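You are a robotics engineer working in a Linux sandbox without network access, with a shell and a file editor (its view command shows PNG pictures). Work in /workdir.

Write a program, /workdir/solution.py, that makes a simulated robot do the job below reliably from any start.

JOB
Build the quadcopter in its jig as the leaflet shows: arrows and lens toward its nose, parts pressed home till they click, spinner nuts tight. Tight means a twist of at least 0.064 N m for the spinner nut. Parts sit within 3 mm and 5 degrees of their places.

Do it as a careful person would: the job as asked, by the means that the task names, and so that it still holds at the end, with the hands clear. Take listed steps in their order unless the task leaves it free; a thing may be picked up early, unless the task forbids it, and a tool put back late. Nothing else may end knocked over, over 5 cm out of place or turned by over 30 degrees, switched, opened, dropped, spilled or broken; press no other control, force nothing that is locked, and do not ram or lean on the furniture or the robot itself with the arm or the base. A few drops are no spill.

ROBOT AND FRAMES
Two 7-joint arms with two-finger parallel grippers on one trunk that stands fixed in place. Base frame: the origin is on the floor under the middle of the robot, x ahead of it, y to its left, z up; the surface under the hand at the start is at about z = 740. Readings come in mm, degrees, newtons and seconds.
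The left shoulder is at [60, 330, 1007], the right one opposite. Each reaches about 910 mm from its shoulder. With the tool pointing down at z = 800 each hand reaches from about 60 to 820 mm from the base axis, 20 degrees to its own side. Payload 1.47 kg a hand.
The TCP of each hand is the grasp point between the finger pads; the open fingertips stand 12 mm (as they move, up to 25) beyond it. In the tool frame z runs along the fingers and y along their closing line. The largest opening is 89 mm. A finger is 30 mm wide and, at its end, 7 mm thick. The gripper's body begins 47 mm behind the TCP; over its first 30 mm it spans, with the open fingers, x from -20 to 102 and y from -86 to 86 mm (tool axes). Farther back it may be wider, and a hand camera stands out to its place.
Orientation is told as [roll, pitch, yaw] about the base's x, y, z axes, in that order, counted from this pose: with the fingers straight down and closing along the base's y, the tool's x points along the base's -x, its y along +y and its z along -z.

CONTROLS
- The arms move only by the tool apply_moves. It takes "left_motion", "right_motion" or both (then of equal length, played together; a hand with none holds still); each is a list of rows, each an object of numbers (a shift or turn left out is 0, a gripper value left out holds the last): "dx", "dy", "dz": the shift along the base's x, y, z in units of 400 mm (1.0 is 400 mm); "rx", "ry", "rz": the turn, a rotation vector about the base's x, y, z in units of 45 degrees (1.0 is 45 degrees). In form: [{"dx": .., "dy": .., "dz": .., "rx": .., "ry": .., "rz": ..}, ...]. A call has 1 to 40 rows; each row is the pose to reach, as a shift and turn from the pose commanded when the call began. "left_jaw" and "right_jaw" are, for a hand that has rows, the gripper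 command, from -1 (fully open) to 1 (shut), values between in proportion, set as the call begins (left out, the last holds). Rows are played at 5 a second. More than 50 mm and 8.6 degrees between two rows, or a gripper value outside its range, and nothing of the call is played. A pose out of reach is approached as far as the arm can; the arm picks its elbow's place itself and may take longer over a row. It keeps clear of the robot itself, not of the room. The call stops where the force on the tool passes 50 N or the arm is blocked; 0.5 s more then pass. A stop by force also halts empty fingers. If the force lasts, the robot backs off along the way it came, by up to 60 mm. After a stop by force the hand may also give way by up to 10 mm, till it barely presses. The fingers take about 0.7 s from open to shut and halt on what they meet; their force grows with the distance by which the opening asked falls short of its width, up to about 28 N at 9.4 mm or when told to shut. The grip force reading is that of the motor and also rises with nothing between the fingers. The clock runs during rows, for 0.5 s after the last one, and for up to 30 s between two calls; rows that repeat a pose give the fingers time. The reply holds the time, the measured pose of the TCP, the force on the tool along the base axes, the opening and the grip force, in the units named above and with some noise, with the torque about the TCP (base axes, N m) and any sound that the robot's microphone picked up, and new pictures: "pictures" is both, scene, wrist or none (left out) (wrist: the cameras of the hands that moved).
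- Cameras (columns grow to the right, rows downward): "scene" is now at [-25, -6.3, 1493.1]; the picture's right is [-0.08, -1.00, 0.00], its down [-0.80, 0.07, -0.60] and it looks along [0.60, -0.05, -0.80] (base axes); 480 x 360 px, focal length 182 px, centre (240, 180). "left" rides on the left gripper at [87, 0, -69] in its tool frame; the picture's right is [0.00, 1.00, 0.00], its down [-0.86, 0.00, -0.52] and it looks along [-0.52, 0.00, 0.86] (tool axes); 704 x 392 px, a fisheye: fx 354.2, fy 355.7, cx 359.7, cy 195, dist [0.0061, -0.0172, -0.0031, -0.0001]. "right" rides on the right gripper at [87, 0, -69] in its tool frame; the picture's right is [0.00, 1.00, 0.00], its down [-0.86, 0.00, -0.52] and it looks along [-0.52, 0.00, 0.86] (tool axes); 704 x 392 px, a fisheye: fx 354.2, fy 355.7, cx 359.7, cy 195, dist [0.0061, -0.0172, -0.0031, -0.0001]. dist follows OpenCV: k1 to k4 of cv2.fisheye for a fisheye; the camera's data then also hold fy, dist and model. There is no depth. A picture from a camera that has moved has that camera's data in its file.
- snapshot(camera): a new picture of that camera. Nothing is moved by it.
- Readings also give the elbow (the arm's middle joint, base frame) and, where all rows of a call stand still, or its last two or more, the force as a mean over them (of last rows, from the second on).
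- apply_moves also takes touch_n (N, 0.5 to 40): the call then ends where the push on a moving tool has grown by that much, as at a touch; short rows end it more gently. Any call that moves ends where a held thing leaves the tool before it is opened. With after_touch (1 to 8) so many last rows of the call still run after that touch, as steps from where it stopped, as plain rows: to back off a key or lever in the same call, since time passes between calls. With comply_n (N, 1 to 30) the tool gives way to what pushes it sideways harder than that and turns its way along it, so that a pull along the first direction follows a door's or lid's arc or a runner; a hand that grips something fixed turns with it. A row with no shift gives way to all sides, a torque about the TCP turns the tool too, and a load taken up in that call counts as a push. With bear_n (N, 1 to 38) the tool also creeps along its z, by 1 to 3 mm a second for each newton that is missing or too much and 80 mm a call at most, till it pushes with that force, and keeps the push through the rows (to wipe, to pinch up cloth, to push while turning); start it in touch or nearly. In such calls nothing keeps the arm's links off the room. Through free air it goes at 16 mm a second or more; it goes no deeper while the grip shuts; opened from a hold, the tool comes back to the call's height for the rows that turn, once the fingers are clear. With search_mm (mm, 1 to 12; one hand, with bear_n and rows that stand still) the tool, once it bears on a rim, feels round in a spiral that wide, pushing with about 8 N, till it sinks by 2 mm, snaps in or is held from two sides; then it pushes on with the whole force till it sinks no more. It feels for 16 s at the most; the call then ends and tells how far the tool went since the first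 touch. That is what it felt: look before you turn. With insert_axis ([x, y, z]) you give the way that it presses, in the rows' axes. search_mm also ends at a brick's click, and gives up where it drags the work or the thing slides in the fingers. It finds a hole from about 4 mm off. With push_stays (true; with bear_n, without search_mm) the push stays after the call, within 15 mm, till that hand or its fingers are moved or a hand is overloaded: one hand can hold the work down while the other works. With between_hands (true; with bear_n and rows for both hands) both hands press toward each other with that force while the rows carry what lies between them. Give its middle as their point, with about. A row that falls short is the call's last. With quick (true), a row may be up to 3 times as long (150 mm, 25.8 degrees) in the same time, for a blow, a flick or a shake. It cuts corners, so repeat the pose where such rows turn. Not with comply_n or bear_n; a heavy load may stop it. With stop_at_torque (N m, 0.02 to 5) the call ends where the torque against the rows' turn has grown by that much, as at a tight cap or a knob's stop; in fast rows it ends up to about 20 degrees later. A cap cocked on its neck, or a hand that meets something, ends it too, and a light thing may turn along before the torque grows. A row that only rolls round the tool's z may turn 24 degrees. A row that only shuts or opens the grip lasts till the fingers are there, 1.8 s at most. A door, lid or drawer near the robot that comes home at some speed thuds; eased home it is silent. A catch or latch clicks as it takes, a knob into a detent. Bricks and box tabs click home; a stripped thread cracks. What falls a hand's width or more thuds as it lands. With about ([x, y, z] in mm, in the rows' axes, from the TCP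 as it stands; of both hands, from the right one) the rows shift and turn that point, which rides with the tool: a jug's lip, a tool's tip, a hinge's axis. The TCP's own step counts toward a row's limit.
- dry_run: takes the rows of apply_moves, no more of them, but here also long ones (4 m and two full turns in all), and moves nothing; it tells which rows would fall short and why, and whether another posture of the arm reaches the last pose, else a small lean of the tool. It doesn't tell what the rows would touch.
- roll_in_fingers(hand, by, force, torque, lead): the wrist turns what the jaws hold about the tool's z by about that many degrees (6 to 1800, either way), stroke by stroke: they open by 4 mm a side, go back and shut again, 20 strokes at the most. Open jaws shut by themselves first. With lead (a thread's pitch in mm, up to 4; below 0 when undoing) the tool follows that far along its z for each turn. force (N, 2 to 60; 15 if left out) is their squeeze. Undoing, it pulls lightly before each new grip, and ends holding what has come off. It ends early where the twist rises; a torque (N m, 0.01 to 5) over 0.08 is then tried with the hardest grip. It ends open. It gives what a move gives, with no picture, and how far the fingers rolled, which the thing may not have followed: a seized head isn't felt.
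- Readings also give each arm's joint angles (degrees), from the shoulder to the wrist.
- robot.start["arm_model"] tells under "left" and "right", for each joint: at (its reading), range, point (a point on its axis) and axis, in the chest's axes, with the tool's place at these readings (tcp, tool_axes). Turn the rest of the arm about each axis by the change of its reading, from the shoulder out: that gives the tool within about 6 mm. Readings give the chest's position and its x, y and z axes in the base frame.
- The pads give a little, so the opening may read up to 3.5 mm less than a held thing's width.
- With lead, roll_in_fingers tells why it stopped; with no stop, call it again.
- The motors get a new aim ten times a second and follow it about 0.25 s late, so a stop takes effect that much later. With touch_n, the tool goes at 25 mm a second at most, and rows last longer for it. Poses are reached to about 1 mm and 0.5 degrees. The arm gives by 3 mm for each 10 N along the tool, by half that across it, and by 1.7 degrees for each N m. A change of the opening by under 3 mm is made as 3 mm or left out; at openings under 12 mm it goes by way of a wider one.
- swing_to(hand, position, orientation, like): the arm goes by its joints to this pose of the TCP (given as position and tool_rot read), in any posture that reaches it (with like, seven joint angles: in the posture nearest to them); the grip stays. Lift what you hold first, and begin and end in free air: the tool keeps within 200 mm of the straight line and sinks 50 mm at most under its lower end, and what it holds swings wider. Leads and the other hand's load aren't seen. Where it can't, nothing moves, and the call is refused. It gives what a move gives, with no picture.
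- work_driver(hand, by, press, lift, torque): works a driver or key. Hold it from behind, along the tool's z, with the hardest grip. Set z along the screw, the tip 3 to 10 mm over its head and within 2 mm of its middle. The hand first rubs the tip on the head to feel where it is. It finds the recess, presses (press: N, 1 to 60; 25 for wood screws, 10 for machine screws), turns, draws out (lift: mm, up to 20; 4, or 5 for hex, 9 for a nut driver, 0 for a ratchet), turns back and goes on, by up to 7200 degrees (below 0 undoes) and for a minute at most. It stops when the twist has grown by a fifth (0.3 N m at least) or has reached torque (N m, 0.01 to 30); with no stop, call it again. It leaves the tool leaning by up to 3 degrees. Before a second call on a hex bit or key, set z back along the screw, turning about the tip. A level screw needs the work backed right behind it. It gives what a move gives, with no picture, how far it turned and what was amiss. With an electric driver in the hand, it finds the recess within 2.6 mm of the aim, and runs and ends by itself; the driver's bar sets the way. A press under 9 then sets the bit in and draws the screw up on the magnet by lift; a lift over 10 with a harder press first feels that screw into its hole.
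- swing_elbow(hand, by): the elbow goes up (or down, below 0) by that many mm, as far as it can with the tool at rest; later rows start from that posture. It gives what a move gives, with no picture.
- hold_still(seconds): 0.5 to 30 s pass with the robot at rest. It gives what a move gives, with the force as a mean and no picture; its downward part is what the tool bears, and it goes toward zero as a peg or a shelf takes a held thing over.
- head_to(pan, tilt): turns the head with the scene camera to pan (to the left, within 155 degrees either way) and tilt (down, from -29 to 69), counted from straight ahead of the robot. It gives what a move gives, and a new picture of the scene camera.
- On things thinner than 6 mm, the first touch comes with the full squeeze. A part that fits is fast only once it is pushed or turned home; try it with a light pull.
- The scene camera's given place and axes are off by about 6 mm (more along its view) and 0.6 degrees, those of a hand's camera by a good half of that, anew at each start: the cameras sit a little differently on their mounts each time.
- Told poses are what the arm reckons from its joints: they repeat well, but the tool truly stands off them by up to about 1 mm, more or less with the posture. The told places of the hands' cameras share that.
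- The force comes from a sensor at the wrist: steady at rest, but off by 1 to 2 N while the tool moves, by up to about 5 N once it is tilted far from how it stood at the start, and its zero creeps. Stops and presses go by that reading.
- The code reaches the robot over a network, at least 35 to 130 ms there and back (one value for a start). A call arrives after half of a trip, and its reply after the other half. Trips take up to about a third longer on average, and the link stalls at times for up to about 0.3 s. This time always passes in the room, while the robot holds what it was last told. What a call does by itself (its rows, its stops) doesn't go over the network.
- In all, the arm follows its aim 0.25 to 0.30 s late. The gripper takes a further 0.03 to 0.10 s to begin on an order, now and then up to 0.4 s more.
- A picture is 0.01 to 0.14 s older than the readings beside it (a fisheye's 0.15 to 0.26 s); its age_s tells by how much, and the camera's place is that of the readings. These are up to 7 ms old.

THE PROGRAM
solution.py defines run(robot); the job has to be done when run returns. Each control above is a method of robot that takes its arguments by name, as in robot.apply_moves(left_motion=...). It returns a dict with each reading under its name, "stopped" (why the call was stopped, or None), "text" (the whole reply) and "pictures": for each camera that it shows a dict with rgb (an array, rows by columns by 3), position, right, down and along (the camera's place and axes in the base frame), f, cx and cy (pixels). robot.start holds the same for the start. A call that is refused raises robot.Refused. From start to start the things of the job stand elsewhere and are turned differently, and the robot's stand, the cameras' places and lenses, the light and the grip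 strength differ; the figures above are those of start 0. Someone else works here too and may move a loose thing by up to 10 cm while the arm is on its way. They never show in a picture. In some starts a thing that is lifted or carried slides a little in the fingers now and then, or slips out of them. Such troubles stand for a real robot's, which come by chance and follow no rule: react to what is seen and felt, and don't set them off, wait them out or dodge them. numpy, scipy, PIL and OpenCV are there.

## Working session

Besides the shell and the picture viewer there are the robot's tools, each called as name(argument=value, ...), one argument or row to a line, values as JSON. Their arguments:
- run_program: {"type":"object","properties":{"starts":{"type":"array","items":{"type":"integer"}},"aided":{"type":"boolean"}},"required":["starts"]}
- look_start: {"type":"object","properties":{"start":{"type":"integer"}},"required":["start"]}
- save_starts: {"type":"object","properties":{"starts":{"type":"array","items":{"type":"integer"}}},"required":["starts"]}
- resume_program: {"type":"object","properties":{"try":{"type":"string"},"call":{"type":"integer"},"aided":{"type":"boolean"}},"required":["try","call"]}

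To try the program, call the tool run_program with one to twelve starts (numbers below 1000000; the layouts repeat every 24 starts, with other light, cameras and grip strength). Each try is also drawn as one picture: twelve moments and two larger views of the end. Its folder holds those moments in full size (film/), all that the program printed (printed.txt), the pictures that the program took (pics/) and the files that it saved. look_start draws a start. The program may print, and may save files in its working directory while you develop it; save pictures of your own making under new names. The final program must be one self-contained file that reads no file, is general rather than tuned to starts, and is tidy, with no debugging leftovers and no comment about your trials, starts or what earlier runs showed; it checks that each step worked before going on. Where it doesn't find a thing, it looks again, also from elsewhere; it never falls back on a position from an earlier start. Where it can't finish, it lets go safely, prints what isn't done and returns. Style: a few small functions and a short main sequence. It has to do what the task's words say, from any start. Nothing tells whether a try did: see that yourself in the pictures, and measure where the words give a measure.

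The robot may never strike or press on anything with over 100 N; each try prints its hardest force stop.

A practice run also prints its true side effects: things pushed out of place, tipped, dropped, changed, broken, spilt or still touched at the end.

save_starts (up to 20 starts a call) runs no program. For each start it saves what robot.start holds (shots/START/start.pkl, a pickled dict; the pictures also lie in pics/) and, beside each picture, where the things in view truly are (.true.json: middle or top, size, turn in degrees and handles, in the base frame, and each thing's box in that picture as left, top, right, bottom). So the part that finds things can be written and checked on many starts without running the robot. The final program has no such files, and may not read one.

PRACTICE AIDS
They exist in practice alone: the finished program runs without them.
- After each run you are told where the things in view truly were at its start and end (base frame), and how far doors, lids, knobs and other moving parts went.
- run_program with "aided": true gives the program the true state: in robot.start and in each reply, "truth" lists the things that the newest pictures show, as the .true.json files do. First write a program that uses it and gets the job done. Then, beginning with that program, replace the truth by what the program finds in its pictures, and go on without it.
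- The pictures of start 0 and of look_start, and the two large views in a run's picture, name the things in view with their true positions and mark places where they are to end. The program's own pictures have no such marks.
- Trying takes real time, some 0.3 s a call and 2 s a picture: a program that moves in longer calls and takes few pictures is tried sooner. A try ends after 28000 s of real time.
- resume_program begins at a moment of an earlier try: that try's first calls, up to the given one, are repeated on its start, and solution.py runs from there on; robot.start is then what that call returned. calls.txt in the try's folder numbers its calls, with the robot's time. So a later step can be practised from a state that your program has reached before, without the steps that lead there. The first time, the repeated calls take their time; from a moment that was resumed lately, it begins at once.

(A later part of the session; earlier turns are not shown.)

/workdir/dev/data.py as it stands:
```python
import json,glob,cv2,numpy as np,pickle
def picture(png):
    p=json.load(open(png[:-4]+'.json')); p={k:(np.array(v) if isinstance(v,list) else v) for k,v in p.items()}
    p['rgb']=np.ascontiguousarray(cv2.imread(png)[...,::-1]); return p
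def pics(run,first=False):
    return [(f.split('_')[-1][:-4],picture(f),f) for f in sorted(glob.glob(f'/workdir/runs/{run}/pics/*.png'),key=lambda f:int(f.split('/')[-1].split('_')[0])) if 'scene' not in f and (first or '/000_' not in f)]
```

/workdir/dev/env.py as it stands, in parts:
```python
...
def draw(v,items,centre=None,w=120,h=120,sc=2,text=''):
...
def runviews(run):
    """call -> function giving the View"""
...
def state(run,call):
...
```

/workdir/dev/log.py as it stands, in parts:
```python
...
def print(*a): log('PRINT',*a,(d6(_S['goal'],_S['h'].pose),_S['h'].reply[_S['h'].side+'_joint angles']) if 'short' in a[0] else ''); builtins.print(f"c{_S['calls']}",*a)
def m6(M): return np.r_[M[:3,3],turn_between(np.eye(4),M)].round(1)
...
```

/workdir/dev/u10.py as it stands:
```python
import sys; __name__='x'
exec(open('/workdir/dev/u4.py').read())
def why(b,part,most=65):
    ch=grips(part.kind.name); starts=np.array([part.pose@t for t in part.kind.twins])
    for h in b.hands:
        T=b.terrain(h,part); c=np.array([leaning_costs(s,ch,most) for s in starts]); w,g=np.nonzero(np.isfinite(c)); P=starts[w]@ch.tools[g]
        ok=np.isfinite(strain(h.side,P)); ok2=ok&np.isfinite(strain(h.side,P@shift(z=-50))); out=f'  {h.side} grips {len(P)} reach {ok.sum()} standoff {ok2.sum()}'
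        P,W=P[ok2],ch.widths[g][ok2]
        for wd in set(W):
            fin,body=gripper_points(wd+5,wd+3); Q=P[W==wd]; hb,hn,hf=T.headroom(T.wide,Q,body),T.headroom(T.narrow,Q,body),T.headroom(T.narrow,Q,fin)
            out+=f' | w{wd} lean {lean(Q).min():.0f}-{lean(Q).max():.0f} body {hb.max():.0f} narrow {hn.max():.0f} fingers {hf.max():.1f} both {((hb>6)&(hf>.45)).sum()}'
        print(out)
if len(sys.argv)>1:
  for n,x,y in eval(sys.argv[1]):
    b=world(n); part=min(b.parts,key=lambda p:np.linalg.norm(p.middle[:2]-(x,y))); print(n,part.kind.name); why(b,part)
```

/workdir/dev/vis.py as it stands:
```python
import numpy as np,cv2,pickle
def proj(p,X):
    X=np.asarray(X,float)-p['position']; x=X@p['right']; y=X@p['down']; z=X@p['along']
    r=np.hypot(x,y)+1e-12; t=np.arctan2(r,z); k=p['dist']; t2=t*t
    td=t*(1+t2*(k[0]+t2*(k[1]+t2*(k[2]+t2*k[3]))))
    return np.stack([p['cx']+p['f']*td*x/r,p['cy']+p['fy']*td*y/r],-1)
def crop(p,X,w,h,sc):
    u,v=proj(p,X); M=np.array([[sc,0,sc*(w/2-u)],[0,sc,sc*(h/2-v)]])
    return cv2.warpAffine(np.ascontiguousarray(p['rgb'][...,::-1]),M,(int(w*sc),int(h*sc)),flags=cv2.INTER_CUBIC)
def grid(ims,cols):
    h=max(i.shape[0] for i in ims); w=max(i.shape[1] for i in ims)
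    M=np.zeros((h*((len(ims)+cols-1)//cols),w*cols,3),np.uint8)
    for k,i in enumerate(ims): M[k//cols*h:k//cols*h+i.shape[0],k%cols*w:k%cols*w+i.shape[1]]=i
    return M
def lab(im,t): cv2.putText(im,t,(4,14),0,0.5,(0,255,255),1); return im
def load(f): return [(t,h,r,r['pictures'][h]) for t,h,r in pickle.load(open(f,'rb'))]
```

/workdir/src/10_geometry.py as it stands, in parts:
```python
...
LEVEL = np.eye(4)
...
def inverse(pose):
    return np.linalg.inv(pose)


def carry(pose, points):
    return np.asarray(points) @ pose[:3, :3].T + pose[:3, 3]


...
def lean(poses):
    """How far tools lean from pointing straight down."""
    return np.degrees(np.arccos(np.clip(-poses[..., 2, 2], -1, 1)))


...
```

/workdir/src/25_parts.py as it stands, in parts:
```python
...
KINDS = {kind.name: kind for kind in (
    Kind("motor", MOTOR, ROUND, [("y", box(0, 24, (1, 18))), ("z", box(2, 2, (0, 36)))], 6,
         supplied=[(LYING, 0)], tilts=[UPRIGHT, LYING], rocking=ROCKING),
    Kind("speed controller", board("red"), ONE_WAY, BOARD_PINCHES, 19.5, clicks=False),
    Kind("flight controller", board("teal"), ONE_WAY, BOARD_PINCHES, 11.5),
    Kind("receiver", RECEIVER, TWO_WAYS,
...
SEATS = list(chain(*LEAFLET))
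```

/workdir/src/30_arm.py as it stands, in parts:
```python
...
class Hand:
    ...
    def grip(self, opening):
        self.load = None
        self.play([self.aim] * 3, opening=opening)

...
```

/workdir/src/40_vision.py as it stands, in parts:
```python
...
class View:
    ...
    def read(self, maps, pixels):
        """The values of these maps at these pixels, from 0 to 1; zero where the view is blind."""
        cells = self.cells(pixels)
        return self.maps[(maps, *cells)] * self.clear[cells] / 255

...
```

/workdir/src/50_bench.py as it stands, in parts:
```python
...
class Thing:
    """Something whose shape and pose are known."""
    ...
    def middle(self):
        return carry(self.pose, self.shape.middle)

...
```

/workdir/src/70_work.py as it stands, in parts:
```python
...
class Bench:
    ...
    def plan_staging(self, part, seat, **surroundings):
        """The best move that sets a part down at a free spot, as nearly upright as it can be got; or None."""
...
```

View /workdir/runs/041_start15/film.png

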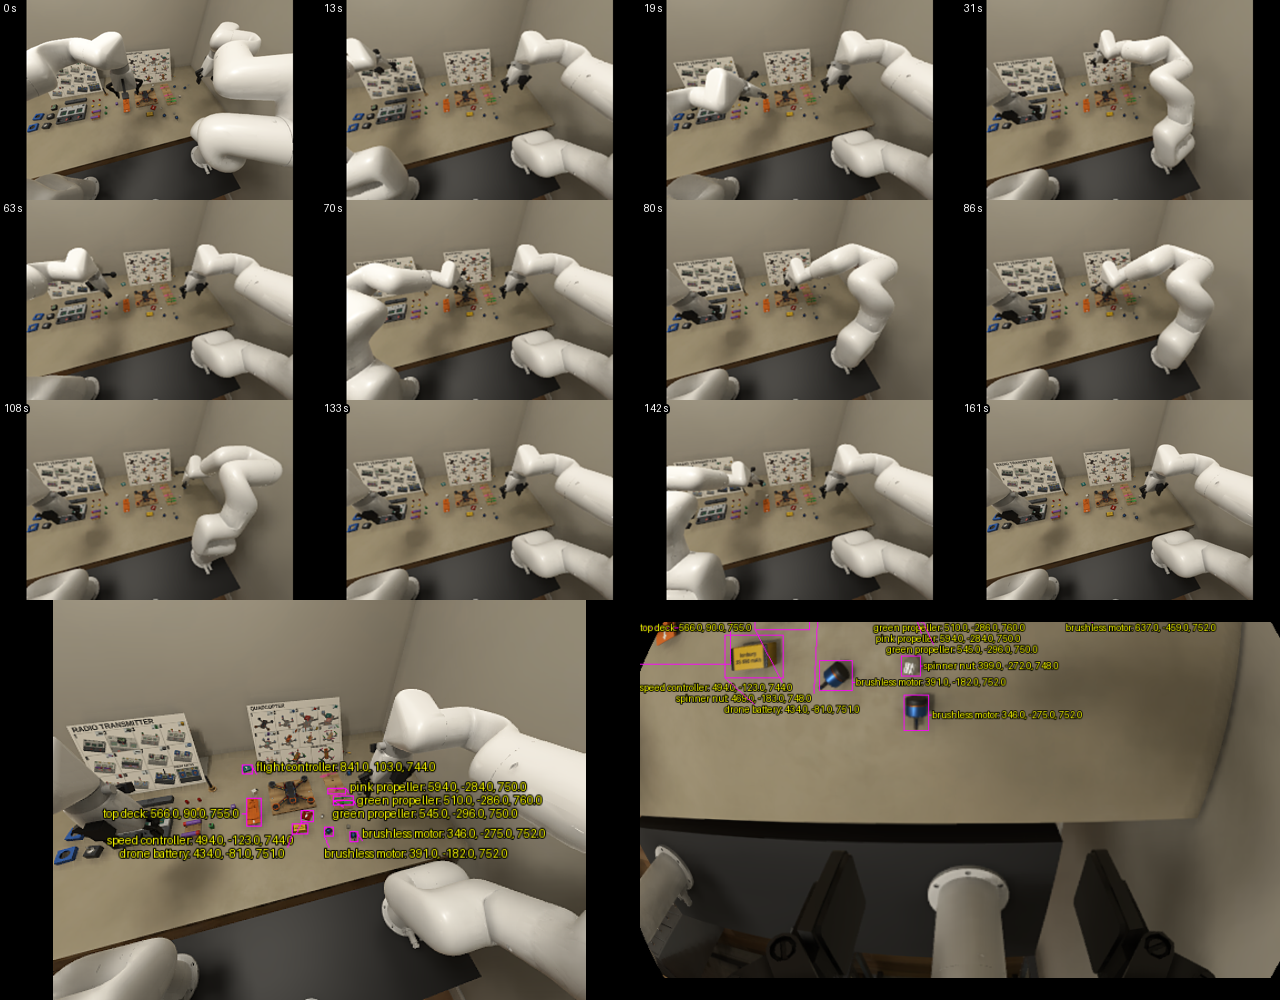

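```bash
cd /workdir; cat dev/u4.py; cat > dev/w1.py <<'E'
exec(open('/workdir/dev/u10.py').read().split("if len(sys.argv)>1:\n  for")[0])
import glob
calls=sorted(int(f.split('_')[-1][:-4]) for f in glob.glob('runs/041_start13/state_*')); print(calls)
for c in (calls[0],435):
    b=state('041_start13',c); part=[p for p in b.parts if p.kind.name=='antenna'][0]
    print(c,m6(part.pose),part.pose[:3,2],part.middle,b.frame.pose[:3,3]); why(b,part)
    last = max(k for k, (name, _) in enumerate(SEATS) if name == part.kind.name)
    earlier = [Thing(KINDS[name].shape, b.frame.pose @ seat) for name, seat in SEATS[:last]]
    for m in (b.plan_staging(part,LEVEL),b.plan_staging(part,LEVEL,more=earlier),b.plan_staging(part,LEVEL,margin=3)):
        print(m and (m.cost,m.hand.side,lean(m.start@m.grip),m.width))
E
python dev/w1.py; dev/l 041_start13 40 120 | head -40
```

```text
exec(open('/workdir/dev/env.py').read())
def world(n):
    b=Builder.__new__(Builder); b.hands=[FakeHand(s) for s in SHOULDERS]
    for h in b.hands: h.home=shift(*SHOULDERS[h.side])@shift(290)@OUTWARD; h.aim=h.pose=h.home
    fr,rk,sky,parts=pickle.load(open(f'dev/world_{n}.pkl','rb')); sky=pickle.load(open(f'dev/sky_{n}.pkl','rb'))
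    b.parts=[Thing(KINDS[k].shape,p,KINDS[k]) for k,p in parts]; b.frame=Thing(FRAME,fr); b.fixtures=[b.frame,Thing(JIG,fr),Thing(RACK,rk if abs(m6(inverse(fr)@rk)[1]-205)<8 else fr@shift(-4,205))]; b.clutter=sky; b.claim(*b.fixtures,*b.parts)
    area = np.vstack([thing.middle + box(200, 200, 0) for thing in b.parts]); b.bounds=np.vstack([area, b.frame.middle + box(500, 1140, 0)])
    return b
def desc(m,p):
    return f"{m.hand.side[0]}{lean(m.start@m.grip):.0f}>{lean(m.end@m.grip):.0f}c{m.cost:.1f}"
if __name__=='__main__':
  for n in map(int,sys.argv[1:]):
    b=world(n); t0=time.time(); line=f'{n}:'
    for part in b.parts:
        last = max(k for k, (name, _) in enumerate(SEATS) if name == part.kind.name)
        earlier = [Thing(KINDS[name].shape, b.frame.pose @ seat) for name, seat in SEATS[:last]]
        if gap(part.middle, b.frame.points) < 110 and not b.plan_staging(part, LEVEL, more=earlier):
            m=b.plan_staging(part,LEVEL); line+=f' early {part.kind.name[:3]} {m is not None}'
            if m: part.pose=righted(m.end)
    for step in LEAFLET:
        free=list(step)
        while free:
            pairs = [(part, k) for part in b.parts for k, (name, _) in enumerate(free) if part.seat is None and part.kind.name == name]
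            if not pairs: break
            part, k = min(pairs, key=lambda pair: distance(pair[0].pose, b.frame.pose @ free[pair[1]][1]) - 100 * pair[0].middle[2])
            seat = free.pop(k)[1]; line+=f' {part.kind.name[:3]}:'
            for k in range(3):
                m=b.plan_fitting(part,seat); fit=m is not None
                m=m or b.plan_staging(part,seat)
                if m is None: m=b.plan_staging(part,seat,margin=3); line+='TIGHT'
                if m is None: line+=f'NONE{part.middle.round()}'; break
                line+=(desc(m,part) if m.cost>2.5 else '')+('.' if fit else f'/{np.degrees(np.arccos(m.end[2,2])):.0f}')
                try:
                    h=m.hand; h.opening=m.width+9; h.aim=h.home; plan_route(h,b.terrain(h),m.start@m.grip@shift(z=-50),np.zeros((0,3)))
                    h.opening=m.width; h.aim=raised(m.start@m.grip,25); plan_route(h,b.terrain(h,part),raised(m.end@m.grip,part.kind.entry+12),carry(inverse(m.grip),part.shape.surface[::4]))
                except Setback: line+='NOROUTE'
                part.pose=righted(m.end)
                if fit: break
            else: line+='STUCK'
            part.seat=seat; part.pose=b.frame.pose@seat
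            if part.shape is NUT:
                ch=[]
                for hand in b.hands:
                    poses, terrain = stances(hand, carry(part.pose,6.5*UP), fingertips(NUT_WIDTH) - 4), b.terrain(hand, part)
                    costs = np.mean([terrain.cost(hand.side, poses @ turn(z=roll), NUT_WIDTH) for roll in range(-90,1,18)], 0) + (lean(poses) / 4) ** 2
                    ch.append((costs.min(),lean(poses[costs.argmin()]).round()))
                line+='T%.1f,%d'%min(ch)
    print(line,round(time.time()-t0),flush=True)
[66, 86, 113, 128, 147, 169, 195, 222, 245, 274, 302, 329, 352, 381, 407, 435, 440, 444, 448, 452, 456, 460, 464, 468, 472, 476, 480]
66 [ 759.64  -41.4   744.91  105.03   29.92 -112.63] [-0.85 -0.53  0.07] [735.05 -56.65 746.93] [614.58  20.17 739.38]
  left grips 2770 reach 322 standoff 322 | w16.0 lean 12-66 body 6 narrow 6 fingers -16.4 both 0 | w58.0 lean 20-60 body 9 narrow 14 fingers -4.3 both 0
  right grips 2770 reach 212 standoff 202 | w16.0 lean 6-66 body 17 narrow 20 fingers -1.4 both 0
None
None
None
435 [ 759.64  -41.4   744.91  105.03   29.92 -112.63] [-0.85 -0.53  0.07] [735.05 -56.65 746.93] [614.58  20.17 739.38]
  left grips 2770 reach 322 standoff 322 | w16.0 lean 12-66 body -22 narrow -7 fingers -18.7 both 0 | w58.0 lean 20-60 body -16 narrow -2 fingers -6.7 both 0
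  right grips 2770 reach 212 standoff 202 | w16.0 lean 6-66 body 4 narrow 15 fingers -1.4 both 0
None
None
None
c40] examine True motor@[336.4 -66.1 751.9] tilt90 0.68 truth[337 -65 752] yaw122.0 tilt90
c42] examine True motor@[401.7 -333.5 751.9] tilt90 0.71 truth[402 -333 752] yaw91.0 tilt90
c45] examine True motor@[758.2 -118.7 751.9] tilt90 0.62 truth[759 -118 752] yaw122.0 tilt90
c52] examine True speed controller@[744.8 156.9 744.2] tilt0 0.81 truth[746 157 744] yaw-147.0 tilt0
c55] examine True flight controller@[395.1 219.7 744.2] tilt0 0.81 truth[395 219 744] yaw127.0 tilt0
c55] examine True receiver@[458.8 70.9 749 ] tilt0 0.86 truth[460 71 749] yaw-87.0 tilt0
c57] examine True deck@[565.6 190.5 755.6] tilt0 0.76 
c57] examine True antenna@[735.1 -56.6 746.9] tilt86 0.68 
c57] examine True battery@[764.8 249.7 750.9] tilt0 0.84 
c62] examine True pink propeller@[682.8 -195.5 750.2] tilt0 0.79 truth[683 -195 750] yaw-88.0 tilt0
c62] examine True green propeller@[518.5 -195.8 750.2] tilt0 0.75 truth[519 -195 750] yaw-113.0 tilt0
c64] examine True green propeller@[549.1 -177.9 750.2] tilt0 0.75 truth[549 -178 750] yaw-98.0 tilt0
c64] examine True pink propeller@[591.7 -187.4 750.2] tilt0 0.78 truth[592 -187 750] yaw-92.0 tilt0
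c64] examine True camera@[439.1 148.9 750.4] tilt0 0.61 truth[440 148 750] yaw107.0 tilt0
c64] examine True puck@[720.8 -107.1 747.9] tilt0 0.67 
c66] examine True nut@[442.7 -160.1 747.8] tilt90 0.77 truth[443 -160 748] yaw1.0 tilt90
c66] examine True nut@[447.9 -26.1 747.8] tilt90 0.81 truth[448 -26 748] yaw-81.0 tilt90
c66] examine True nut@[391.6 -255.9 747.8] tilt90 0.78 truth[392 -256 748] yaw-61.0 tilt90
c68] examine True nut@[618.2 -329 747.8] tilt90 0.62 truth[618 -329 748] yaw-34.0 tilt90
c68] move set_down motor@[650 -111.7 751.9] tilt90 right lean 30>60 w24 cost3.8 end [510 -340 740] tilt0 tip [-2.5 0 13.8]
c72] sight [0.7 -0.3 0 0 0 -0.3] 0.68 motor@[650.5 -112.1 751.9] tilt90 truth[650 -111 752] yaw-149.0 tilt90
c77] feel False [655.4 -119.4 771 ] F[0.3 0.4 1.5] w34.1
c85] feel True [500.4 -323.4 767.7] F[-0.1 -2.4 -1.3] w23.5
c88] set True motor@[509.6 -340.7 758 ] tilt0 0.81 rival 0.80 truth[510 -340 758] yaw129.0 tilt0
c88] move fit motor@[509.6 -340.7 758 ] tilt0 right lean 0>0 w24 cost0.8 end [680.6 -53.8 767.4] tilt0 tip [0 0 7.5]
c95] sight [0.4 -0.1 0 0 0 2.9] 0.76 motor@[510 -340.8 758 ] tilt0 truth[510 -340 758] yaw129.0 tilt0
c100] feel False [509.8 -341.2 772.8] F[0.2 -0.1 0.1] w33.7
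c106] in hand [0.5 0.7 0.1 0 -1.3 0 ] 0.67 rival 0.64 [681.4 -54.9 803 ] truth[681 -54 803] yaw149.0 tilt0
c111] feel True [679.7 -53.5 802.4] F[-0.1 -0.1 0.6] w23.5
c112] heard snap
c113] press ((16, 20, 24), np.float64(-0.3)) {} True (16, np.float64(15.5)) [679.6 -53.8 800.7] F[0.1 -0.1 2.3] w23.5
c115] move set_down motor@[336.4 -66.1 751.9] tilt90 left lean 30>60 w24 cost3.5 end [370 -80 740] tilt0 tip [-2.5 0 13.8]
```

```bash
cd /workdir; wc -l /tmp/mem.txt; sort -n /tmp/mem.txt | tail -2; awk 'NR%12==1' /tmp/mem.txt | head -50 | tr '\n' ' '; free -m; ps aux --sort=-rss | head -8 | cut -c1-200; cat /sys/fs/cgroup/memory.max 2>/dev/null; nproc
```

```text
187 /tmp/mem.txt
1562
1610
347 1435 1315 1414 1406 1425 1052 1060 1053 1087 1063 1012 1008 664 668 314                total        used        free      shared  buff/cache   available
Mem:            3984         319        3609          13         283        3665
Swap:              0           0           0
USER       PID %CPU %MEM    VSZ   RSS TTY      STAT START   TIME COMMAND
root         1  0.3  0.3  66260 13904 ?        S<Ll 16:55   1:19 /process_api --firecracker-init --addr 0.0.0.0:2024 --max-ws-buffer-size 32768 --block-local-connections --log-vsock-port 5002 --contro
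agent    14166  0.0  0.1   7112  4172 ?        R    23:45   0:00 ps aux --sort=-rss
agent      445  0.0  0.0   6056  3552 ?        Ss   16:55   0:00 bash /dev/fd/3
agent    14168  0.0  0.0   7696  3436 ?        S    23:45   0:00 cut -c1-200
agent    14151  0.0  0.0   7696  3336 ?        S    23:44   0:00 sleep 15
agent    14156  0.0  0.0   6056  3312 ?        S    23:45   0:00 bash /dev/fd/3
2
```

```bash
cd /workdir; dev/l 041_start14 60 2000 | grep -v "sight\|feel\|heard\|press\|examine True\|wring 0.0[0-3]" | cut -c1-170 | awk '/PRINT|STOP|antenna|wring|offset|REFUSED|push/' | head -90
```

```text
c216] STOP left it sank and bears again, or is held from two sides; the comm [729.3 96 802.3] [0 0.6 1.5] 23.8
c266] STOP right it sank and bears again, or is held from two sides; the comm [600.1 94.7 804 ] [-0.6 -0.6 1.8] 23.8
c276] PRINT Trying the motor again: it did not go into its seat 
c297] STOP right it sank and bears again, or is held from two sides; the comm [596.8 92 802.2] [-0.4 -0.5 2 ] 24.1
c325] offset 0.3 0.66 [664.2 19.4 775.1] truth[664 19 775] yaw-90.0 tilt0
c385] STOP left the held thing left the tool; the commanded pose is now the [468.5 78 821.6] [0.5 -0.4 0.1] 0.0
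c385] PRINT Trying the receiver again: it slipped out of the fingers 
c436] STOP left it sank and bears again, or is held from two sides; the comm [716 19.4 800.1] [-0.1 0.2 0.5] 18.0
c464] STOP left it sank and bears again, or is held from two sides; the comm [601.1 20.4 803.1] [0 0.5 0.6] 18.7
c521] move fit antenna@[500.8 -387.1 746.9] tilt86 right lean 26>60 w16 cost1.7 end [731.7 19.3 798.6] tilt0 tip [-0.1 0 44.2]
c543] STOP right the held thing left the tool; the commanded pose is now the [526.7 -392 790.9] [0.4 -0.1 0.1] 0.0
c546] set False antenna@[500.8 -387.1 746.9] tilt86 0.13 rival 0.74 truth[483 -383 747] yaw100.0 tilt86
c546] PRINT Trying the antenna again: it has slid in the fingers 
c557] move fit antenna@[481.7 -382.5 746.9] tilt86 right lean 26>60 w16 cost2.1 end [731.7 19.3 798.6] tilt0 tip [-0.1 0 44.2]
c579] set True antenna@[481.7 -382.4 746.9] tilt86 0.76 rival 0.77 truth[482 -383 747] yaw100.0 tilt86
c579] PRINT Trying the antenna again: it has slid in the fingers 
c579] move fit antenna@[481.7 -382.4 746.9] tilt86 right lean 26>60 w16 cost2.5 end [731.7 19.3 798.6] tilt0 tip [-0.1 0 44.2]
c603] set True antenna@[481.1 -381.7 746.9] tilt86 0.76 rival 0.77 truth[482 -382 747] yaw99.0 tilt86
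c603] PRINT Trying the antenna again: it has slid in the fingers 
c603] move fit antenna@[481.1 -381.7 746.9] tilt86 right lean 26>60 w16 cost2.9 end [731.7 19.3 798.6] tilt0 tip [-0.1 0 44.2]
c639] STOP left the held thing left the tool; the commanded pose is now the [735.1 165.2 795.9] [0 0.1 -0.1] 0.0
c639] PRINT Trying the battery again: it slipped out of the fingers 
c753] STOP right it sank and bears again, or is held from two sides; the comm [599.7 -56.1 814.8] [0.1 -0.1 1.5] 13.0
c759] offset -0.0 0.73 [598.2 -54.6 792.1] truth[598 -54 792] yaw138.0 tilt180
c827] STOP right it sank and bears again, or is held from two sides; the comm [729.3 -57 814.3] [-0.1 0.1 1.6] 13.0
c833] offset 0.5 0.79 [730.2 -54.7 792.1] truth[730 -55 792] yaw-138.0 tilt180
c844] STOP right the held thing left the tool; the commanded pose is now the [587.1 -206.1 821.5] [0.4 -0.1 -0.1] 0.0
c844] PRINT Trying the green propeller again: it slipped out of the fingers 
c845] STOP right the held thing left the tool; the commanded pose is now the [587.2 -206 821.5] [0.2 0 0.2] 0.0
c845] PRINT Trying the green propeller again: the right arm was stopped: stopped (right hand): the held thing left the tool; the commanded pose is now the measured one 
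c855] PRINT Trying the green propeller again: no way to grip it was found 
c943] offset -0.5 0.77 [598.2 93.4 792.1] truth[598 93 792] yaw-139.0 tilt180
c1001] STOP left the held thing left the tool; the commanded pose is now the [543.5 21.4 862.7] [1.6 -1.4 0.3] 0.0
c1001] PRINT Trying the pink propeller again: it slipped out of the fingers 
c1010] PRINT Trying the pink propeller again: no way to grip it was found 
c1044] offset -0.0 0.78 [730.2 93.3 792.1] truth[730 94 792] yaw-41.0 tilt180
c1071] PRINT Trying the nut again: it does not lie where it was expected 
c1117] PRINT Trying the nut again: the left arm falls short of its aim (array([-192.2, -40.7, -13 , 69 , 45.9, -155.1]), [64.3, 29.2, 0.6, 108.4, -48.9, 54.6, -29.8])
c1215] wring 0.04 1 [599.9 -52.1 825 ] F[0 -0.2 -0.4] w15.5 lean 0.0
c1227] wring 0.16 11 [600 -52.1 825 ] F[-0.5 -0.4 -0.6] w15.1 lean 0.0
c1314] wring 0.17 1 [727.8 -55.6 825 ] F[-0.1 -1.4 0.2] w15.1 lean 4.0
c1326] wring 0.16 11 [728.1 -55.6 825.3] F[-0.6 -1.1 0.9] w15.1 lean 4.0
c1417] wring 0.06 1 [729.5 93.9 825.5] F[3.4 1.1 -0.7] w15.5 lean 2.0
c1429] wring 0.14 11 [729.9 94.5 825.8] F[0.6 -0.2 1.7] w15.5 lean 2.0
c1521] wring 0.12 1 [599.1 94 825.2] F[-0.2 0.1 -0.4] w15.1 lean 0.0
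c1533] wring 0.13 11 [599.1 94 824.8] F[-0.9 -0.6 -0.6] w15.1 lean 0.0
c1540] PRINT The quadcopter is built 
```

```bash
cd /workdir; pkill -f "sleep 15"; pkill -f mem.txt; python - <<'E'
import json,glob
for n in range(24):
    T={}
    for f in glob.glob(f'shots/{n}/pics/000_*.true.json'):
        for t in json.load(open(f))['things']:
            if 'propeller' in t['name']: T[tuple(t['centre'])]=(t['name'][0],t['centre'][2],t['tilt'])
    print(n,sorted(T.values()))
E
grep "examine.*propeller" runs/041_start14/log.txt | head -5; grep "move.*propeller" runs/041_start14/log.txt | cut -c1-170; python -c "
import json
d=json.load(open('shots/14/pics/000_scene.true.json')); print(d.keys()); print([t for t in d['things'] if 'propeller' in t['name']][:1]); print({k:v for k,v in d.items() if k!='things'})"
```

```text
0 [('g', 750.0, 0), ('g', 750.0, 180), ('p', 750.0, 0), ('p', 753.0, 89)]
1 [('g', 750.0, 0), ('g', 753.0, 89), ('p', 750.0, 180), ('p', 760.0, 0)]
2 [('g', 750.0, 0), ('g', 760.0, 0), ('p', 750.0, 0), ('p', 750.0, 0)]
3 [('g', 750.0, 0), ('g', 753.0, 91), ('p', 750.0, 0), ('p', 753.0, 89)]
4 [('g', 750.0, 180), ('g', 760.0, 0), ('p', 750.0, 0), ('p', 750.0, 0)]
5 [('g', 750.0, 0), ('g', 750.0, 0), ('p', 750.0, 0), ('p', 750.0, 0)]
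6 [('g', 750.0, 0), ('g', 760.0, 0), ('p', 750.0, 0), ('p', 750.0, 0)]
7 [('g', 750.0, 0), ('g', 750.0, 0), ('p', 750.0, 0), ('p', 750.0, 0)]
8 [('g', 750.0, 180), ('g', 753.0, 34), ('p', 750.0, 0), ('p', 750.0, 0)]
9 [('g', 750.0, 0), ('g', 760.0, 0), ('p', 750.0, 0), ('p', 750.0, 0)]
10 [('g', 750.0, 0), ('g', 760.0, 0), ('p', 750.0, 0), ('p', 760.0, 0)]
11 [('g', 750.0, 0), ('g', 760.0, 0), ('p', 750.0, 0), ('p', 753.0, 91)]
12 [('g', 750.0, 0), ('g', 760.0, 0), ('p', 750.0, 0), ('p', 750.0, 0)]
13 [('g', 750.0, 0), ('g', 750.0, 0), ('p', 750.0, 0), ('p', 750.0, 0)]
14 [('g', 750.0, 0), ('g', 750.0, 180), ('p', 750.0, 0), ('p', 750.0, 4)]
15 [('g', 750.0, 0), ('g', 760.0, 0), ('p', 750.0, 0), ('p', 750.0, 0)]
16 [('g', 750.0, 0), ('g', 750.0, 0), ('p', 750.0, 0), ('p', 750.0, 0)]
17 [('g', 750.0, 0), ('g', 760.0, 0), ('p', 750.0, 0), ('p', 750.0, 0)]
18 [('g', 750.0, 0), ('g', 760.0, 0), ('p', 750.0, 0), ('p', 750.0, 0)]
19 [('g', 750.0, 0), ('g', 750.0, 0), ('p', 750.0, 0), ('p', 750.0, 0)]
20 [('g', 750.0, 0), ('g', 760.0, 0), ('p', 750.0, 0), ('p', 750.0, 0)]
21 [('g', 750.0, 0), ('g', 760.0, 0), ('p', 750.0, 0), ('p', 750.0, 0)]
22 [('g', 750.0, 0), ('g', 760.0, 0), ('p', 750.0, 0), ('p', 750.0, 0)]
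23 [('g', 750.0, 0), ('g', 750.0, 0), ('p', 750.0, 0), ('p', 750.0, 0)]
[190s c61]   examine True pink propeller@[ 689.6 -184.7  750.2] tilt0 0.78 truth[ 690. -185.  750.] yaw-72.0 tilt0
[190s c61]   examine True green propeller@[ 621.7 -192.   750.2] tilt0 0.74 truth[ 623. -191.  750.] yaw-90.0 tilt0
[190s c61]   examine True green propeller@[ 589.6 -195.5  750.2] tilt0 0.74 truth[ 590. -195.  750.] yaw-103.0 tilt180
[190s c61]   examine True pink propeller@[ 660.4 -205.6  750.2] tilt0 0.75 truth[ 662. -206.  750.] yaw-42.0 tilt4
[1311s c719]   examine True pink propeller@[ 491.2 -336.4  746.6] tilt90 0.71 truth[ 492. -336.  747.] yaw146.0 tilt89
[1259s c689]  move set_down pink propeller@[ 689.6 -184.7  750.2] tilt0 right lean 0>0 w13 cost1.7 end [ 490.  -340.   740.2] tilt0 tip [24.  0.  1.]
[1311s c719]  move set_down pink propeller@[ 491.2 -336.4  746.6] tilt90 right lean 0>43 w8 cost4.0 end [ 491.  -337.3  745.3] tilt47 tip [0. 3. 4.]
[1344s c737]  move fit pink propeller@[ 491.6 -338.   744. ] tilt0 right lean 5>5 w13 cost1.1 end [598.2 -54.6 788.1] tilt0 tip [0.2 0.  2. ]
[1382s c759]  move set_down green propeller@[ 621.7 -192.   750.2] tilt0 right lean 0>0 w13 cost1.7 end [ 490.  -340.   740.2] tilt0 tip [24.  0.  1.]
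[1428s c786]  move set_down green propeller@[ 492.1 -342.5  746.6] tilt90 right lean 0>43 w8 cost4.1 end [ 451.  -282.7  745.3] tilt47 tip [0. 3. 4.]
[1464s c804]  move fit green propeller@[ 451.6 -284.8  744. ] tilt0 right lean 5>5 w13 cost2.6 end [730.2 -54.7 788.1] tilt0 tip [0.2 0.  2. ]
[1513s c833]  move fit green propeller@[ 589.6 -195.5  750.2] tilt0 right lean 0>0 w13 cost1.8 end [598.2  93.4 788.1] tilt0 tip [11.  0.  1.]
[1576s c864]  move set_down green propeller@[ 567.8 -175.7  750.3] tilt2 right lean 2>0 w13 cost1.4 end [410.    0.  740.2] tilt0 tip [29. -0.  1.]
[1641s c894]  move set_down green propeller@[411.9  -3.7 746.6] tilt90 left lean 0>43 w8 cost3.9 end [410.   62.9 745.3] tilt47 tip [0. 3. 4.]
[1683s c916]  move fit green propeller@[410.1  67.5 744. ] tilt0 right lean 0>0 w13 cost0.8 end [598.2  93.4 788.1] tilt0 tip [-0.  0.  1.]
[1726s c943]  move set_down pink propeller@[ 660.4 -205.6  750.2] tilt0 right lean 0>0 w13 cost1.4 end [410.    0.  740.2] tilt0 tip [24.  0.  1.]
[1778s c974]  move set_down pink propeller@[412.5   3.1 746.6] tilt90 left lean 0>43 w8 cost3.9 end [408.1  57.8 745.3] tilt47 tip [0. 3. 4.]
[1814s c992]  move fit pink propeller@[404.5  53.7 744. ] tilt0 left lean 0>0 w13 cost1.8 end [730.2  93.3 788.1] tilt0 tip [-5.  0.  1.]
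[1866s c1018]  move fit pink propeller@[517.4  33.1 744.2] tilt0 left lean 0>0 w13 cost1.5 end [730.2  93.3 788.1] tilt0 tip [-5.  0.  1.]
dict_keys(['time_s', 'things'])
[{'name': 'green propeller', 'centre': [590.0, -195.0, 750.0], 'size': [89.0, 13.0, 8.0], 'yaw': -103.0, 'tilt': 180, 'foot_top_z': [746.0, 754.0], 'box': [248, 179, 266, 182]}]
{'time_s': 0.0}
```

```bash
cd /workdir; grep -h "offset\|move.*propeller" runs/041_start20/log.txt | cut -c1-150 | tail -12;  grep -h "sight.*propeller" runs/041_start14/log.txt runs/041_start20/log.txt | sed 's/  */ /g' | cut -c1-170
```

```text
[636s c291]   offset 2.0 0.54 [664.9  70.6 774.1] truth[664.  71. 775.] yaw-90.0 tilt0
[645s c296]   offset 0.8 0.60 [664.9  70.6 774.1] truth[664.  71. 775.] yaw-90.0 tilt0
[1133s c588]  move fit green propeller@[ 560.4 -135.   760.2] tilt0 right lean 10>10 w13 cost1.9 end [730.9  -3.4 787. ] tilt0 tip [-4.6  0.   1.2]
[1180s c617]   offset -0.1 0.76 [730.9  -3.4 791. ] truth[730.  -4. 792.] yaw-139.0 tilt0
[1180s c617]  move fit pink propeller@[ 670.5 -148.2  750.2] tilt0 right lean 0>0 w13 cost1.8 end [598.9  -3.4 787.2] tilt0 tip [11.  0.  1.]
[1223s c643]   offset -0.0 0.34 [598.9  -3.4 791.2] truth[598.  -4. 792.] yaw139.0 tilt0
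[1223s c643]  move set_down pink propeller@[ 741.2 -138.   750.2] tilt0 right lean 0>0 w13 cost2.0 end [410.   80.  740.2] tilt0 tip [24.  0.  1.]
[1282s c676]  move set_down pink propeller@[408.3  78.1 746.6] tilt90 left lean 0>43 w8 cost4.0 end [408.1  77.8 745.3] tilt47 tip [0. 3. 4.]
[1318s c694]  move fit pink propeller@[406.9  76.2 744. ] tilt0 left lean 0>0 w13 cost1.3 end [730.8 144.6 787. ] tilt0 tip [-5.  0.  1.]
[1357s c719]   offset 0.6 0.68 [730.8 144.6 791. ] truth[730. 144. 792.] yaw139.0 tilt180
[1357s c719]  move fit green propeller@[ 611.  -157.8  750.2] tilt0 right lean 5>5 w13 cost1.8 end [598.8 144.6 787.1] tilt0 tip [4.9 0.  2.6]
[1406s c749]   offset 0.6 0.73 [598.8 144.6 791.1] truth[598. 143. 792.] yaw-138.0 tilt0
[1272s c697] sight [ 0.3 -0.1 0. 0. 0. 0. ] 0.83 pink propeller@[ 689.9 -184.7 750.2] tilt0 truth[ 690. -185. 750.] yaw-72.0 tilt0
[1322s c722] sight [ 0. 0. 0. 0. -0. -0.] 0.71 pink propeller@[ 491.3 -336.4 746.6] tilt90 truth[ 492. -336. 747.] yaw146.0 tilt89
[1349s c740] sight [-0.2 -0.3 -0. 0. 0. -0.1] 0.81 pink propeller@[ 491.4 -338.3 744. ] tilt0 truth[ 492. -339. 744.] yaw160.0 tilt180
[1387s c762] sight [ 0.1 0.3 0. -0. -0. 0. ] 0.77 green propeller@[ 621.8 -191.7 750.2] tilt0 truth[ 623. -191. 750.] yaw-90.0 tilt0
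[1442s c789] sight [-0. 0.1 0. 0. 0. -0. ] 0.72 green propeller@[ 492.1 -342.4 746.6] tilt90 truth[ 493. -343. 747.] yaw40.0 tilt91
[1471s c809] sight [-1. 0.6 -0. -0. 0. -0.2] 0.83 green propeller@[ 450.6 -284.1 744. ] tilt0 truth[ 452. -284. 744.] yaw22.0 tilt180
[1521s c837] sight [ 0.2 0.3 0. -0. -0. -0.1] 0.83 green propeller@[ 589.7 -195.2 750.2] tilt0 truth[ 590. -195. 750.] yaw-103.0 tilt180
[1592s c868] sight [ 0.2 -0. -0. 0. 0. 0. ] 0.81 green propeller@[ 568. -175.7 750.3] tilt2 truth[ 569. -176. 750.] yaw-73.0 tilt180
[1659s c900] sight [-0.1 0. 0. 0. 0. 0.1] 0.70 green propeller@[411.8 -3.6 746.6] tilt90 truth[412. -3. 747.] yaw-142.0 tilt89
[1694s c922] sight [-0.3 -0.2 -0. 0. 0. 0.1] 0.83 green propeller@[409.8 67.3 744. ] tilt0 truth[411. 67. 744.] yaw-179.0 tilt180
[1734s c948] sight [ 0.5 -2.5 -0. -0. -0. -1.9] 0.75 pink propeller@[ 661. -208.1 750.2] tilt0 truth[ 662. -208. 750.] yaw-46.0 tilt0
[1792s c977] sight [-0.2 -0.1 0. 0. 0. 0. ] 0.71 pink propeller@[412.3 3. 746.6] tilt90 truth[413. 3. 747.] yaw-40.0 tilt91
[1820s c995] sight [ 0.3 1.1 -0. -0. -0. 0.1] 0.83 pink propeller@[404.8 54.8 744. ] tilt0 truth[406. 55. 744.] yaw-46.0 tilt0
[1879s c1021] sight [ 0.1 -0.5 -0. 0. -0. -0.1] 0.82 pink propeller@[517.5 32.6 744.2] tilt0 truth[518. 33. 744.] yaw17.0 tilt180
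[1146s c595] sight [-0.3 0.5 -0. 0. 0. -0.2] 0.84 green propeller@[ 560. -134.5 760.2] tilt0 truth[ 560. -135. 760.] yaw-94.0 tilt0
[1185s c620] sight [-0.3 -0.1 -0. 0. -0. -0.1] 0.80 pink propeller@[ 670.2 -148.3 750.2] tilt0 truth[ 670. -149. 750.] yaw-98.0 tilt0
[1231s c647] sight [-0. -0.2 -0. 0. -0. -0. ] 0.80 pink propeller@[ 741.1 -138.2 750.2] tilt0 truth[ 741. -138. 750.] yaw-83.0 tilt0
[1295s c679] sight [-0.5 -0.2 0. 0. -0. 0.1] 0.70 pink propeller@[407.8 78. 746.6] tilt90 truth[409. 77. 747.] yaw141.0 tilt91
[1323s c697] sight [-0.2 1. -0. -0. -0. 0.2] 0.82 pink propeller@[406.7 77.1 744. ] tilt0 truth[407. 77. 744.] yaw135.0 tilt180
[1370s c726] sight [-0.4 0.1 -0. 0. -0. 0. ] 0.83 green propeller@[ 610.6 -157.7 750.2] tilt0 truth[ 611. -158. 750.] yaw-121.0 tilt0
```

```bash
cd /workdir; rm -f v/a.png; cat > dev/w2.py <<'E'
exec(open('/workdir/dev/env.py').read())
R=runviews('041_start14'); ims=[]
for c,at,t in ((697,(690,-185,750),'pink 0'),(740,(491,-338,744),'pink 180'),(995,(405,55,744),'pink 0'),(1021,(517,33,744),'pink 180'),(762,(622,-192,750),'green 0'),(809,(451,-284,744),'green 180'),(837,(590,-195,750),'green 180'),(722,(491,-336,746),'pink side'),(789,(492,-342,746),'green side')):
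    ims.append(draw(R[c](),[],at,140,100,3,t))
cv2.imwrite('v/a.png',grid(ims,3))
E
python dev/w2.py
```

```text
(no output)
```

View /workdir/v/a.png

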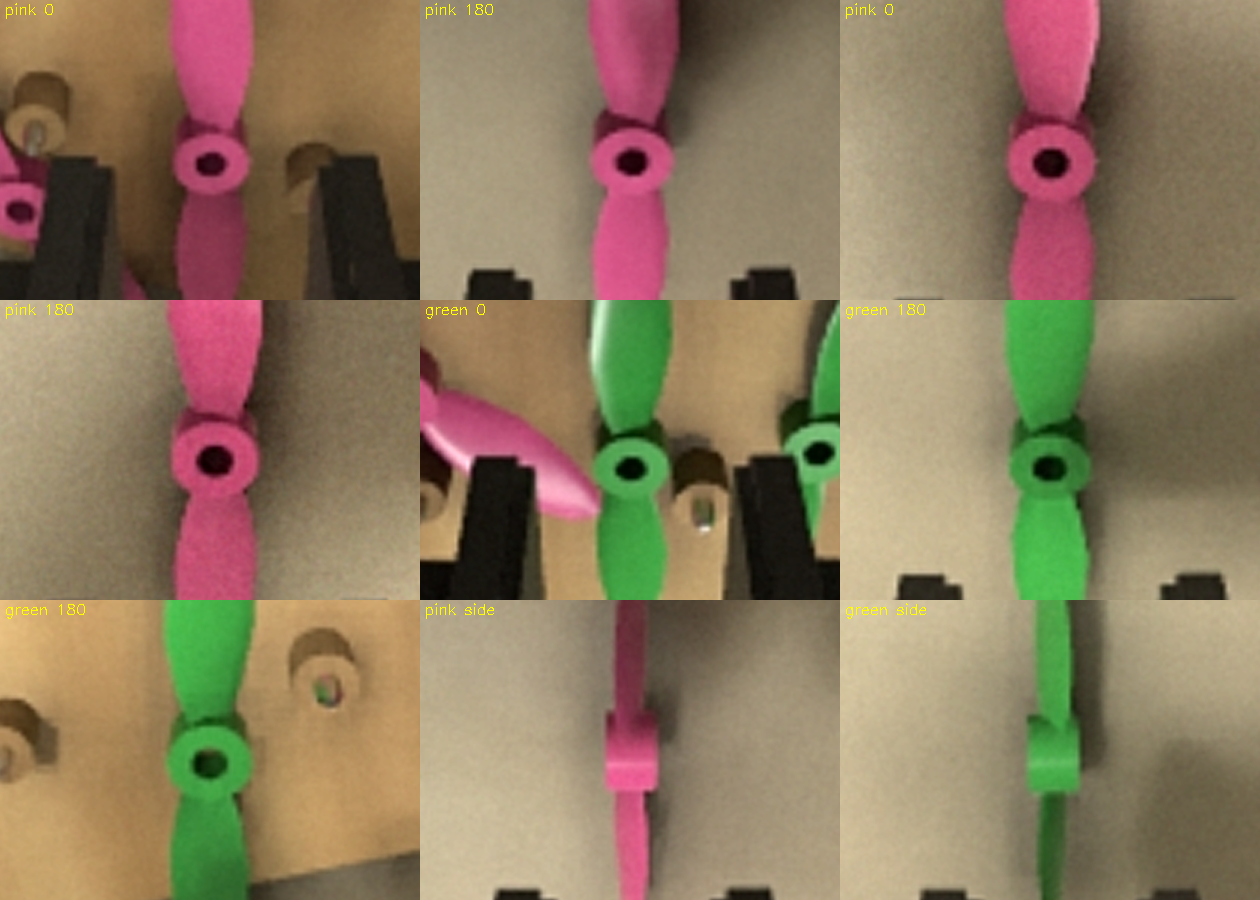

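```bash
cd /workdir; cat > dev/w3.py <<'E'
exec(open('/workdir/dev/env.py').read())
for run,c0,c1,at,same in (('041_start14',687,717,(690,-185),-1),('041_start14',757,784,(622,-192),-1),('041_start14',862,892,(568,-176),1),('041_start14',941,972,(660,-206),1),('041_start20',641,674,(741,-138),-1)):
    b=state(run,c0); k=min(range(20),key=lambda k:np.linalg.norm(b.parts[k].middle[:2]-at)); p=b.parts[k]
    seats=[s for n,s in SEATS if n==p.kind.name]
    q=state(run,c1).parts[k]
    for s in seats:
        m=b.plan_staging(p,s); rel=inverse(m.end)@q.pose
        print(run,p.kind.name,m.end[:3,3],m.width,'blade at',m.grip[:3,3],'true z in end frame',same*rel[:3,2],'offset',carry(rel,p.shape.middle))
E
python dev/w3.py
```

```text
041_start14 pink propeller [ 490.  -340.   740.2] 13.0 blade at [24.   -0.   26.24] true z in end frame [-0.11  0.99  0.  ] offset [-1.34  3.54  6.37]
041_start14 pink propeller [410.    0.  740.2] 13.0 blade at [24.   -0.   26.24] true z in end frame [-0.11  0.99  0.  ] offset [ 278.49 -205.49    6.37]
041_start14 green propeller [410.    0.  740.2] 13.0 blade at [24.   -0.   26.24] true z in end frame [-0.01 -1.    0.  ] offset [-157.24 -315.18    6.37]
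041_start14 green propeller [ 490.  -340.   740.2] 13.0 blade at [24.   -0.   26.24] true z in end frame [-0.01 -1.    0.  ] offset [ 0.02 -3.31  6.37]
041_start14 green propeller [410.    0.  740.2] 13.0 blade at [29.   -0.   26.24] true z in end frame [-0.04 -1.   -0.  ] offset [-0.9  -4.03  6.37]
041_start14 green propeller [ 430.  -160.   740.2] 13.0 blade at [29.   -0.   26.24] true z in end frame [-0.04 -1.   -0.  ] offset [ 86.63 131.4    6.37]
041_start14 pink propeller [ 490.  -340.   740.2] 13.0 blade at [24.   -0.   26.24] true z in end frame [-0.  1. -0.] offset [-279.92  212.96    6.37]
041_start14 pink propeller [410.    0.  740.2] 13.0 blade at [24.   -0.   26.24] true z in end frame [-0.  1. -0.] offset [-0.09  3.93  6.37]
041_start20 pink propeller [ 490.  -300.   740.2] 13.0 blade at [26.03 -0.   27.15] true z in end frame [ 0.01 -1.   -0.  ] offset [-305.63  237.16    6.37]
041_start20 pink propeller [410.   80.  740.2] 13.0 blade at [24.    0.   26.24] true z in end frame [-0.01  1.   -0.  ] offset [0.09 2.52 6.37]
```

```bash
cd /workdir; dev/l 041_start14 205 305 | cut -c1-170; dev/l 041_start14 1044 1130 | cut -c1-170
```

```text
c210] in hand [-1.5 0.2 0 0 -0.4 0 ] 0.57 rival 0.37 [730.2 92.2 803.2] truth[730 93 803] yaw-177.0 tilt0
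c215] feel True [730 96.9 805.2] F[0.2 -0.1 -0.4] w23.8
c216] STOP left it sank and bears again, or is held from two sides; the comm [729.3 96 802.3] [0 0.6 1.5] 23.8
c217] press ([12], np.float64(-0.4)) {'search_mm': 4} False (12, np.float64(1.5)) [729.3 96 802.4] F[0 0 0.4] w23.8
c219] heard snap
c220] press ((16, 20, 24), np.float64(-0.4)) {} True (20, np.float64(19.1)) [729.1 96.6 800.2] F[0.1 0.2 2.2] w24.1
c222] move set_down motor@[508.6 -302.1 751.9] tilt90 right lean 30>60 w24 cost3.7 end [390 40 740] tilt0 tip [-2.5 0 13.8]
c230] sight [-0.5 0.2 0 0 0 -0.1] 0.80 motor@[508.1 -301.8 751.9] tilt90 truth[509 -301 752] yaw-37.0 tilt90
c235] feel False [513.3 -296.2 771 ] F[0.1 0.3 0.1] w33.5
c242] feel True [408.2 33.8 768.6] F[0.3 -0.4 -0.2] w23.8
c245] set True motor@[390 40.7 758 ] tilt0 0.81 rival 0.82 truth[389 41 758] yaw-11.0 tilt0
c245] move fit motor@[390 40.7 758 ] tilt0 right lean 0>0 w24 cost0.6 end [598.2 93.4 768.1] tilt0 tip [0 0 7.5]
c252] sight [-0.7 0 0 0 0 -1.9] 0.81 motor@[389.3 40.7 758 ] tilt0 truth[389 41 758] yaw-11.0 tilt0
c257] feel False [389.7 41.1 772.3] F[0 0.2 -0.2] w33.5
c263] in hand [1 -0.4 0 0 -0.3 0 ] 0.56 rival 0.56 [599.1 93.6 804.1] truth[598 94 802] yaw-81.0 tilt0
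c265] feel True [598.4 93.1 804 ] F[0.4 0.3 1 ] w23.8
c266] STOP right it sank and bears again, or is held from two sides; the comm [600.1 94.7 804 ] [-0.6 -0.6 1.8] 23.8
c267] press ([12], np.float64(-0.3)) {'search_mm': 4} False (12, np.float64(1.8)) [600.2 94.6 804 ] F[-0.1 -0.1 0.1] w23.8
c273] feel True [390.1 41.4 775.1] F[0.1 0.4 0.1] w23.8
c276] set True motor@[390.6 40.2 758 ] tilt0 0.82 rival 0.82 truth[391 41 758] yaw-7.0 tilt0
c276] PRINT Trying the motor again: it did not go into its seat 
c276] move fit motor@[390.6 40.2 758 ] tilt0 right lean 0>0 w24 cost0.6 end [598.2 93.4 768.1] tilt0 tip [0 0 7.5]
c280] sight [0 0 0 0 0 -6.2] 0.83 motor@[390.5 40.2 758 ] tilt0 truth[391 41 758] yaw-7.0 tilt0
c285] feel False [391.1 40.6 772.8] F[0.1 0 0.2] w33.5
c291] in hand [0.1 -0.3 0 0.1 -0.6 0 ] 0.59 rival 0.51 [599 93.3 804.2] truth[600 94 804] yaw-120.0 tilt1
c296] feel True [598 94.1 804.4] F[0 -0.2 -0.2] w24.1
c297] STOP right it sank and bears again, or is held from two sides; the comm [596.8 92 802.2] [-0.4 -0.5 2 ] 24.1
c298] press ([12], np.float64(-0.5)) {'search_mm': 4} False (12, np.float64(2.0)) [597.5 92.3 802.3] F[-0.6 -0.4 1.4] w24.1
c299] heard snap
c300] press ((16, 20, 24), np.float64(-0.5)) {} True (16, np.float64(13.1)) [597 92.7 800.4] F[-0.5 0.3 2.3] w24.1
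c302] move fit speed controller@[495.9 18.6 744.2] tilt0 right lean 0>0 w40 cost1.4 end [664.2 19.4 771.1] tilt0 tip [0 0 1]
c1044] offset -0.0 0.78 [730.2 93.3 792.1] truth[730 94 792] yaw-41.0 tilt180
c1044] move set_down nut@[512.7 -69.4 747.8] tilt90 right lean 10>66 w16 cost3.5 end [429.8 -98.6 741.9] tilt14 tip [-3.9 0 16.5]
c1051] sight [3 1.1 0 0 0 -2.1] 0.44 nut@[515.8 -68.6 747.8] tilt90 truth[510 -70 748] yaw-160.0 tilt90
c1053] feel False [526.9 -64.9 768.5] F[-0.1 -0.5 0.1] w25.9
c1061] feel True [426.7 -82.3 773.5] F[0.8 -1.2 0.5] w14.4
c1064] set True nut@[429.5 -99.9 749.3] tilt0 0.64 rival 0.68 truth[430 -97 750] yaw111.0 tilt180
c1064] move fit nut@[429.5 -99.9 749.3] tilt0 left lean 0>0 w16 cost0.6 end [598.2 -54.6 799.6] tilt0 tip [0 0 1]
c1071] PRINT Trying the nut again: it does not lie where it was expected 
c1083] examine True nut@[426.9 -98.7 755.8] tilt56 0.60 truth[430 -97 750] yaw111.0 tilt180
c1083] move fit nut@[426.9 -98.7 755.8] tilt56 left lean 38>20 w16 cost2.8 end [598.2 -54.6 799.6] tilt0 tip [7.9 0 -4.3]
c1090] sight [-1 -0.5 0 0 0 0.5] 0.56 nut@[425.9 -99.3 755.8] tilt56 truth[430 -97 750] yaw111.0 tilt180
c1095] feel False [423 -95.2 774.3] F[-0.1 0.6 0 ] w25.9
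c1114] feel True [423.3 -94.8 775.4] F[0.1 0.8 0.1] w14.4
c1117] set False nut@[426.9 -98.7 755.8] tilt56 -0.04 rival 0.61 truth[419 -95 748] yaw76.0 tilt90
c1117] PRINT Trying the nut again: the left arm falls short of its aim (array([-192.2, -40.7, -13 , 69 , 45.9, -155.1]), [64.3, 29.2, 0.6, 108.4, -48.9, 54.6, -29.8])
c1129] examine True nut@[418 -96 747.8] tilt90 0.77 truth[419 -95 748] yaw76.0 tilt90
c1129] move set_down nut@[418 -96 747.8] tilt90 right lean 60>16 w16 cost4.4 end [431.4 -100 741.9] tilt14 tip [-6.9 0 2 ]
```

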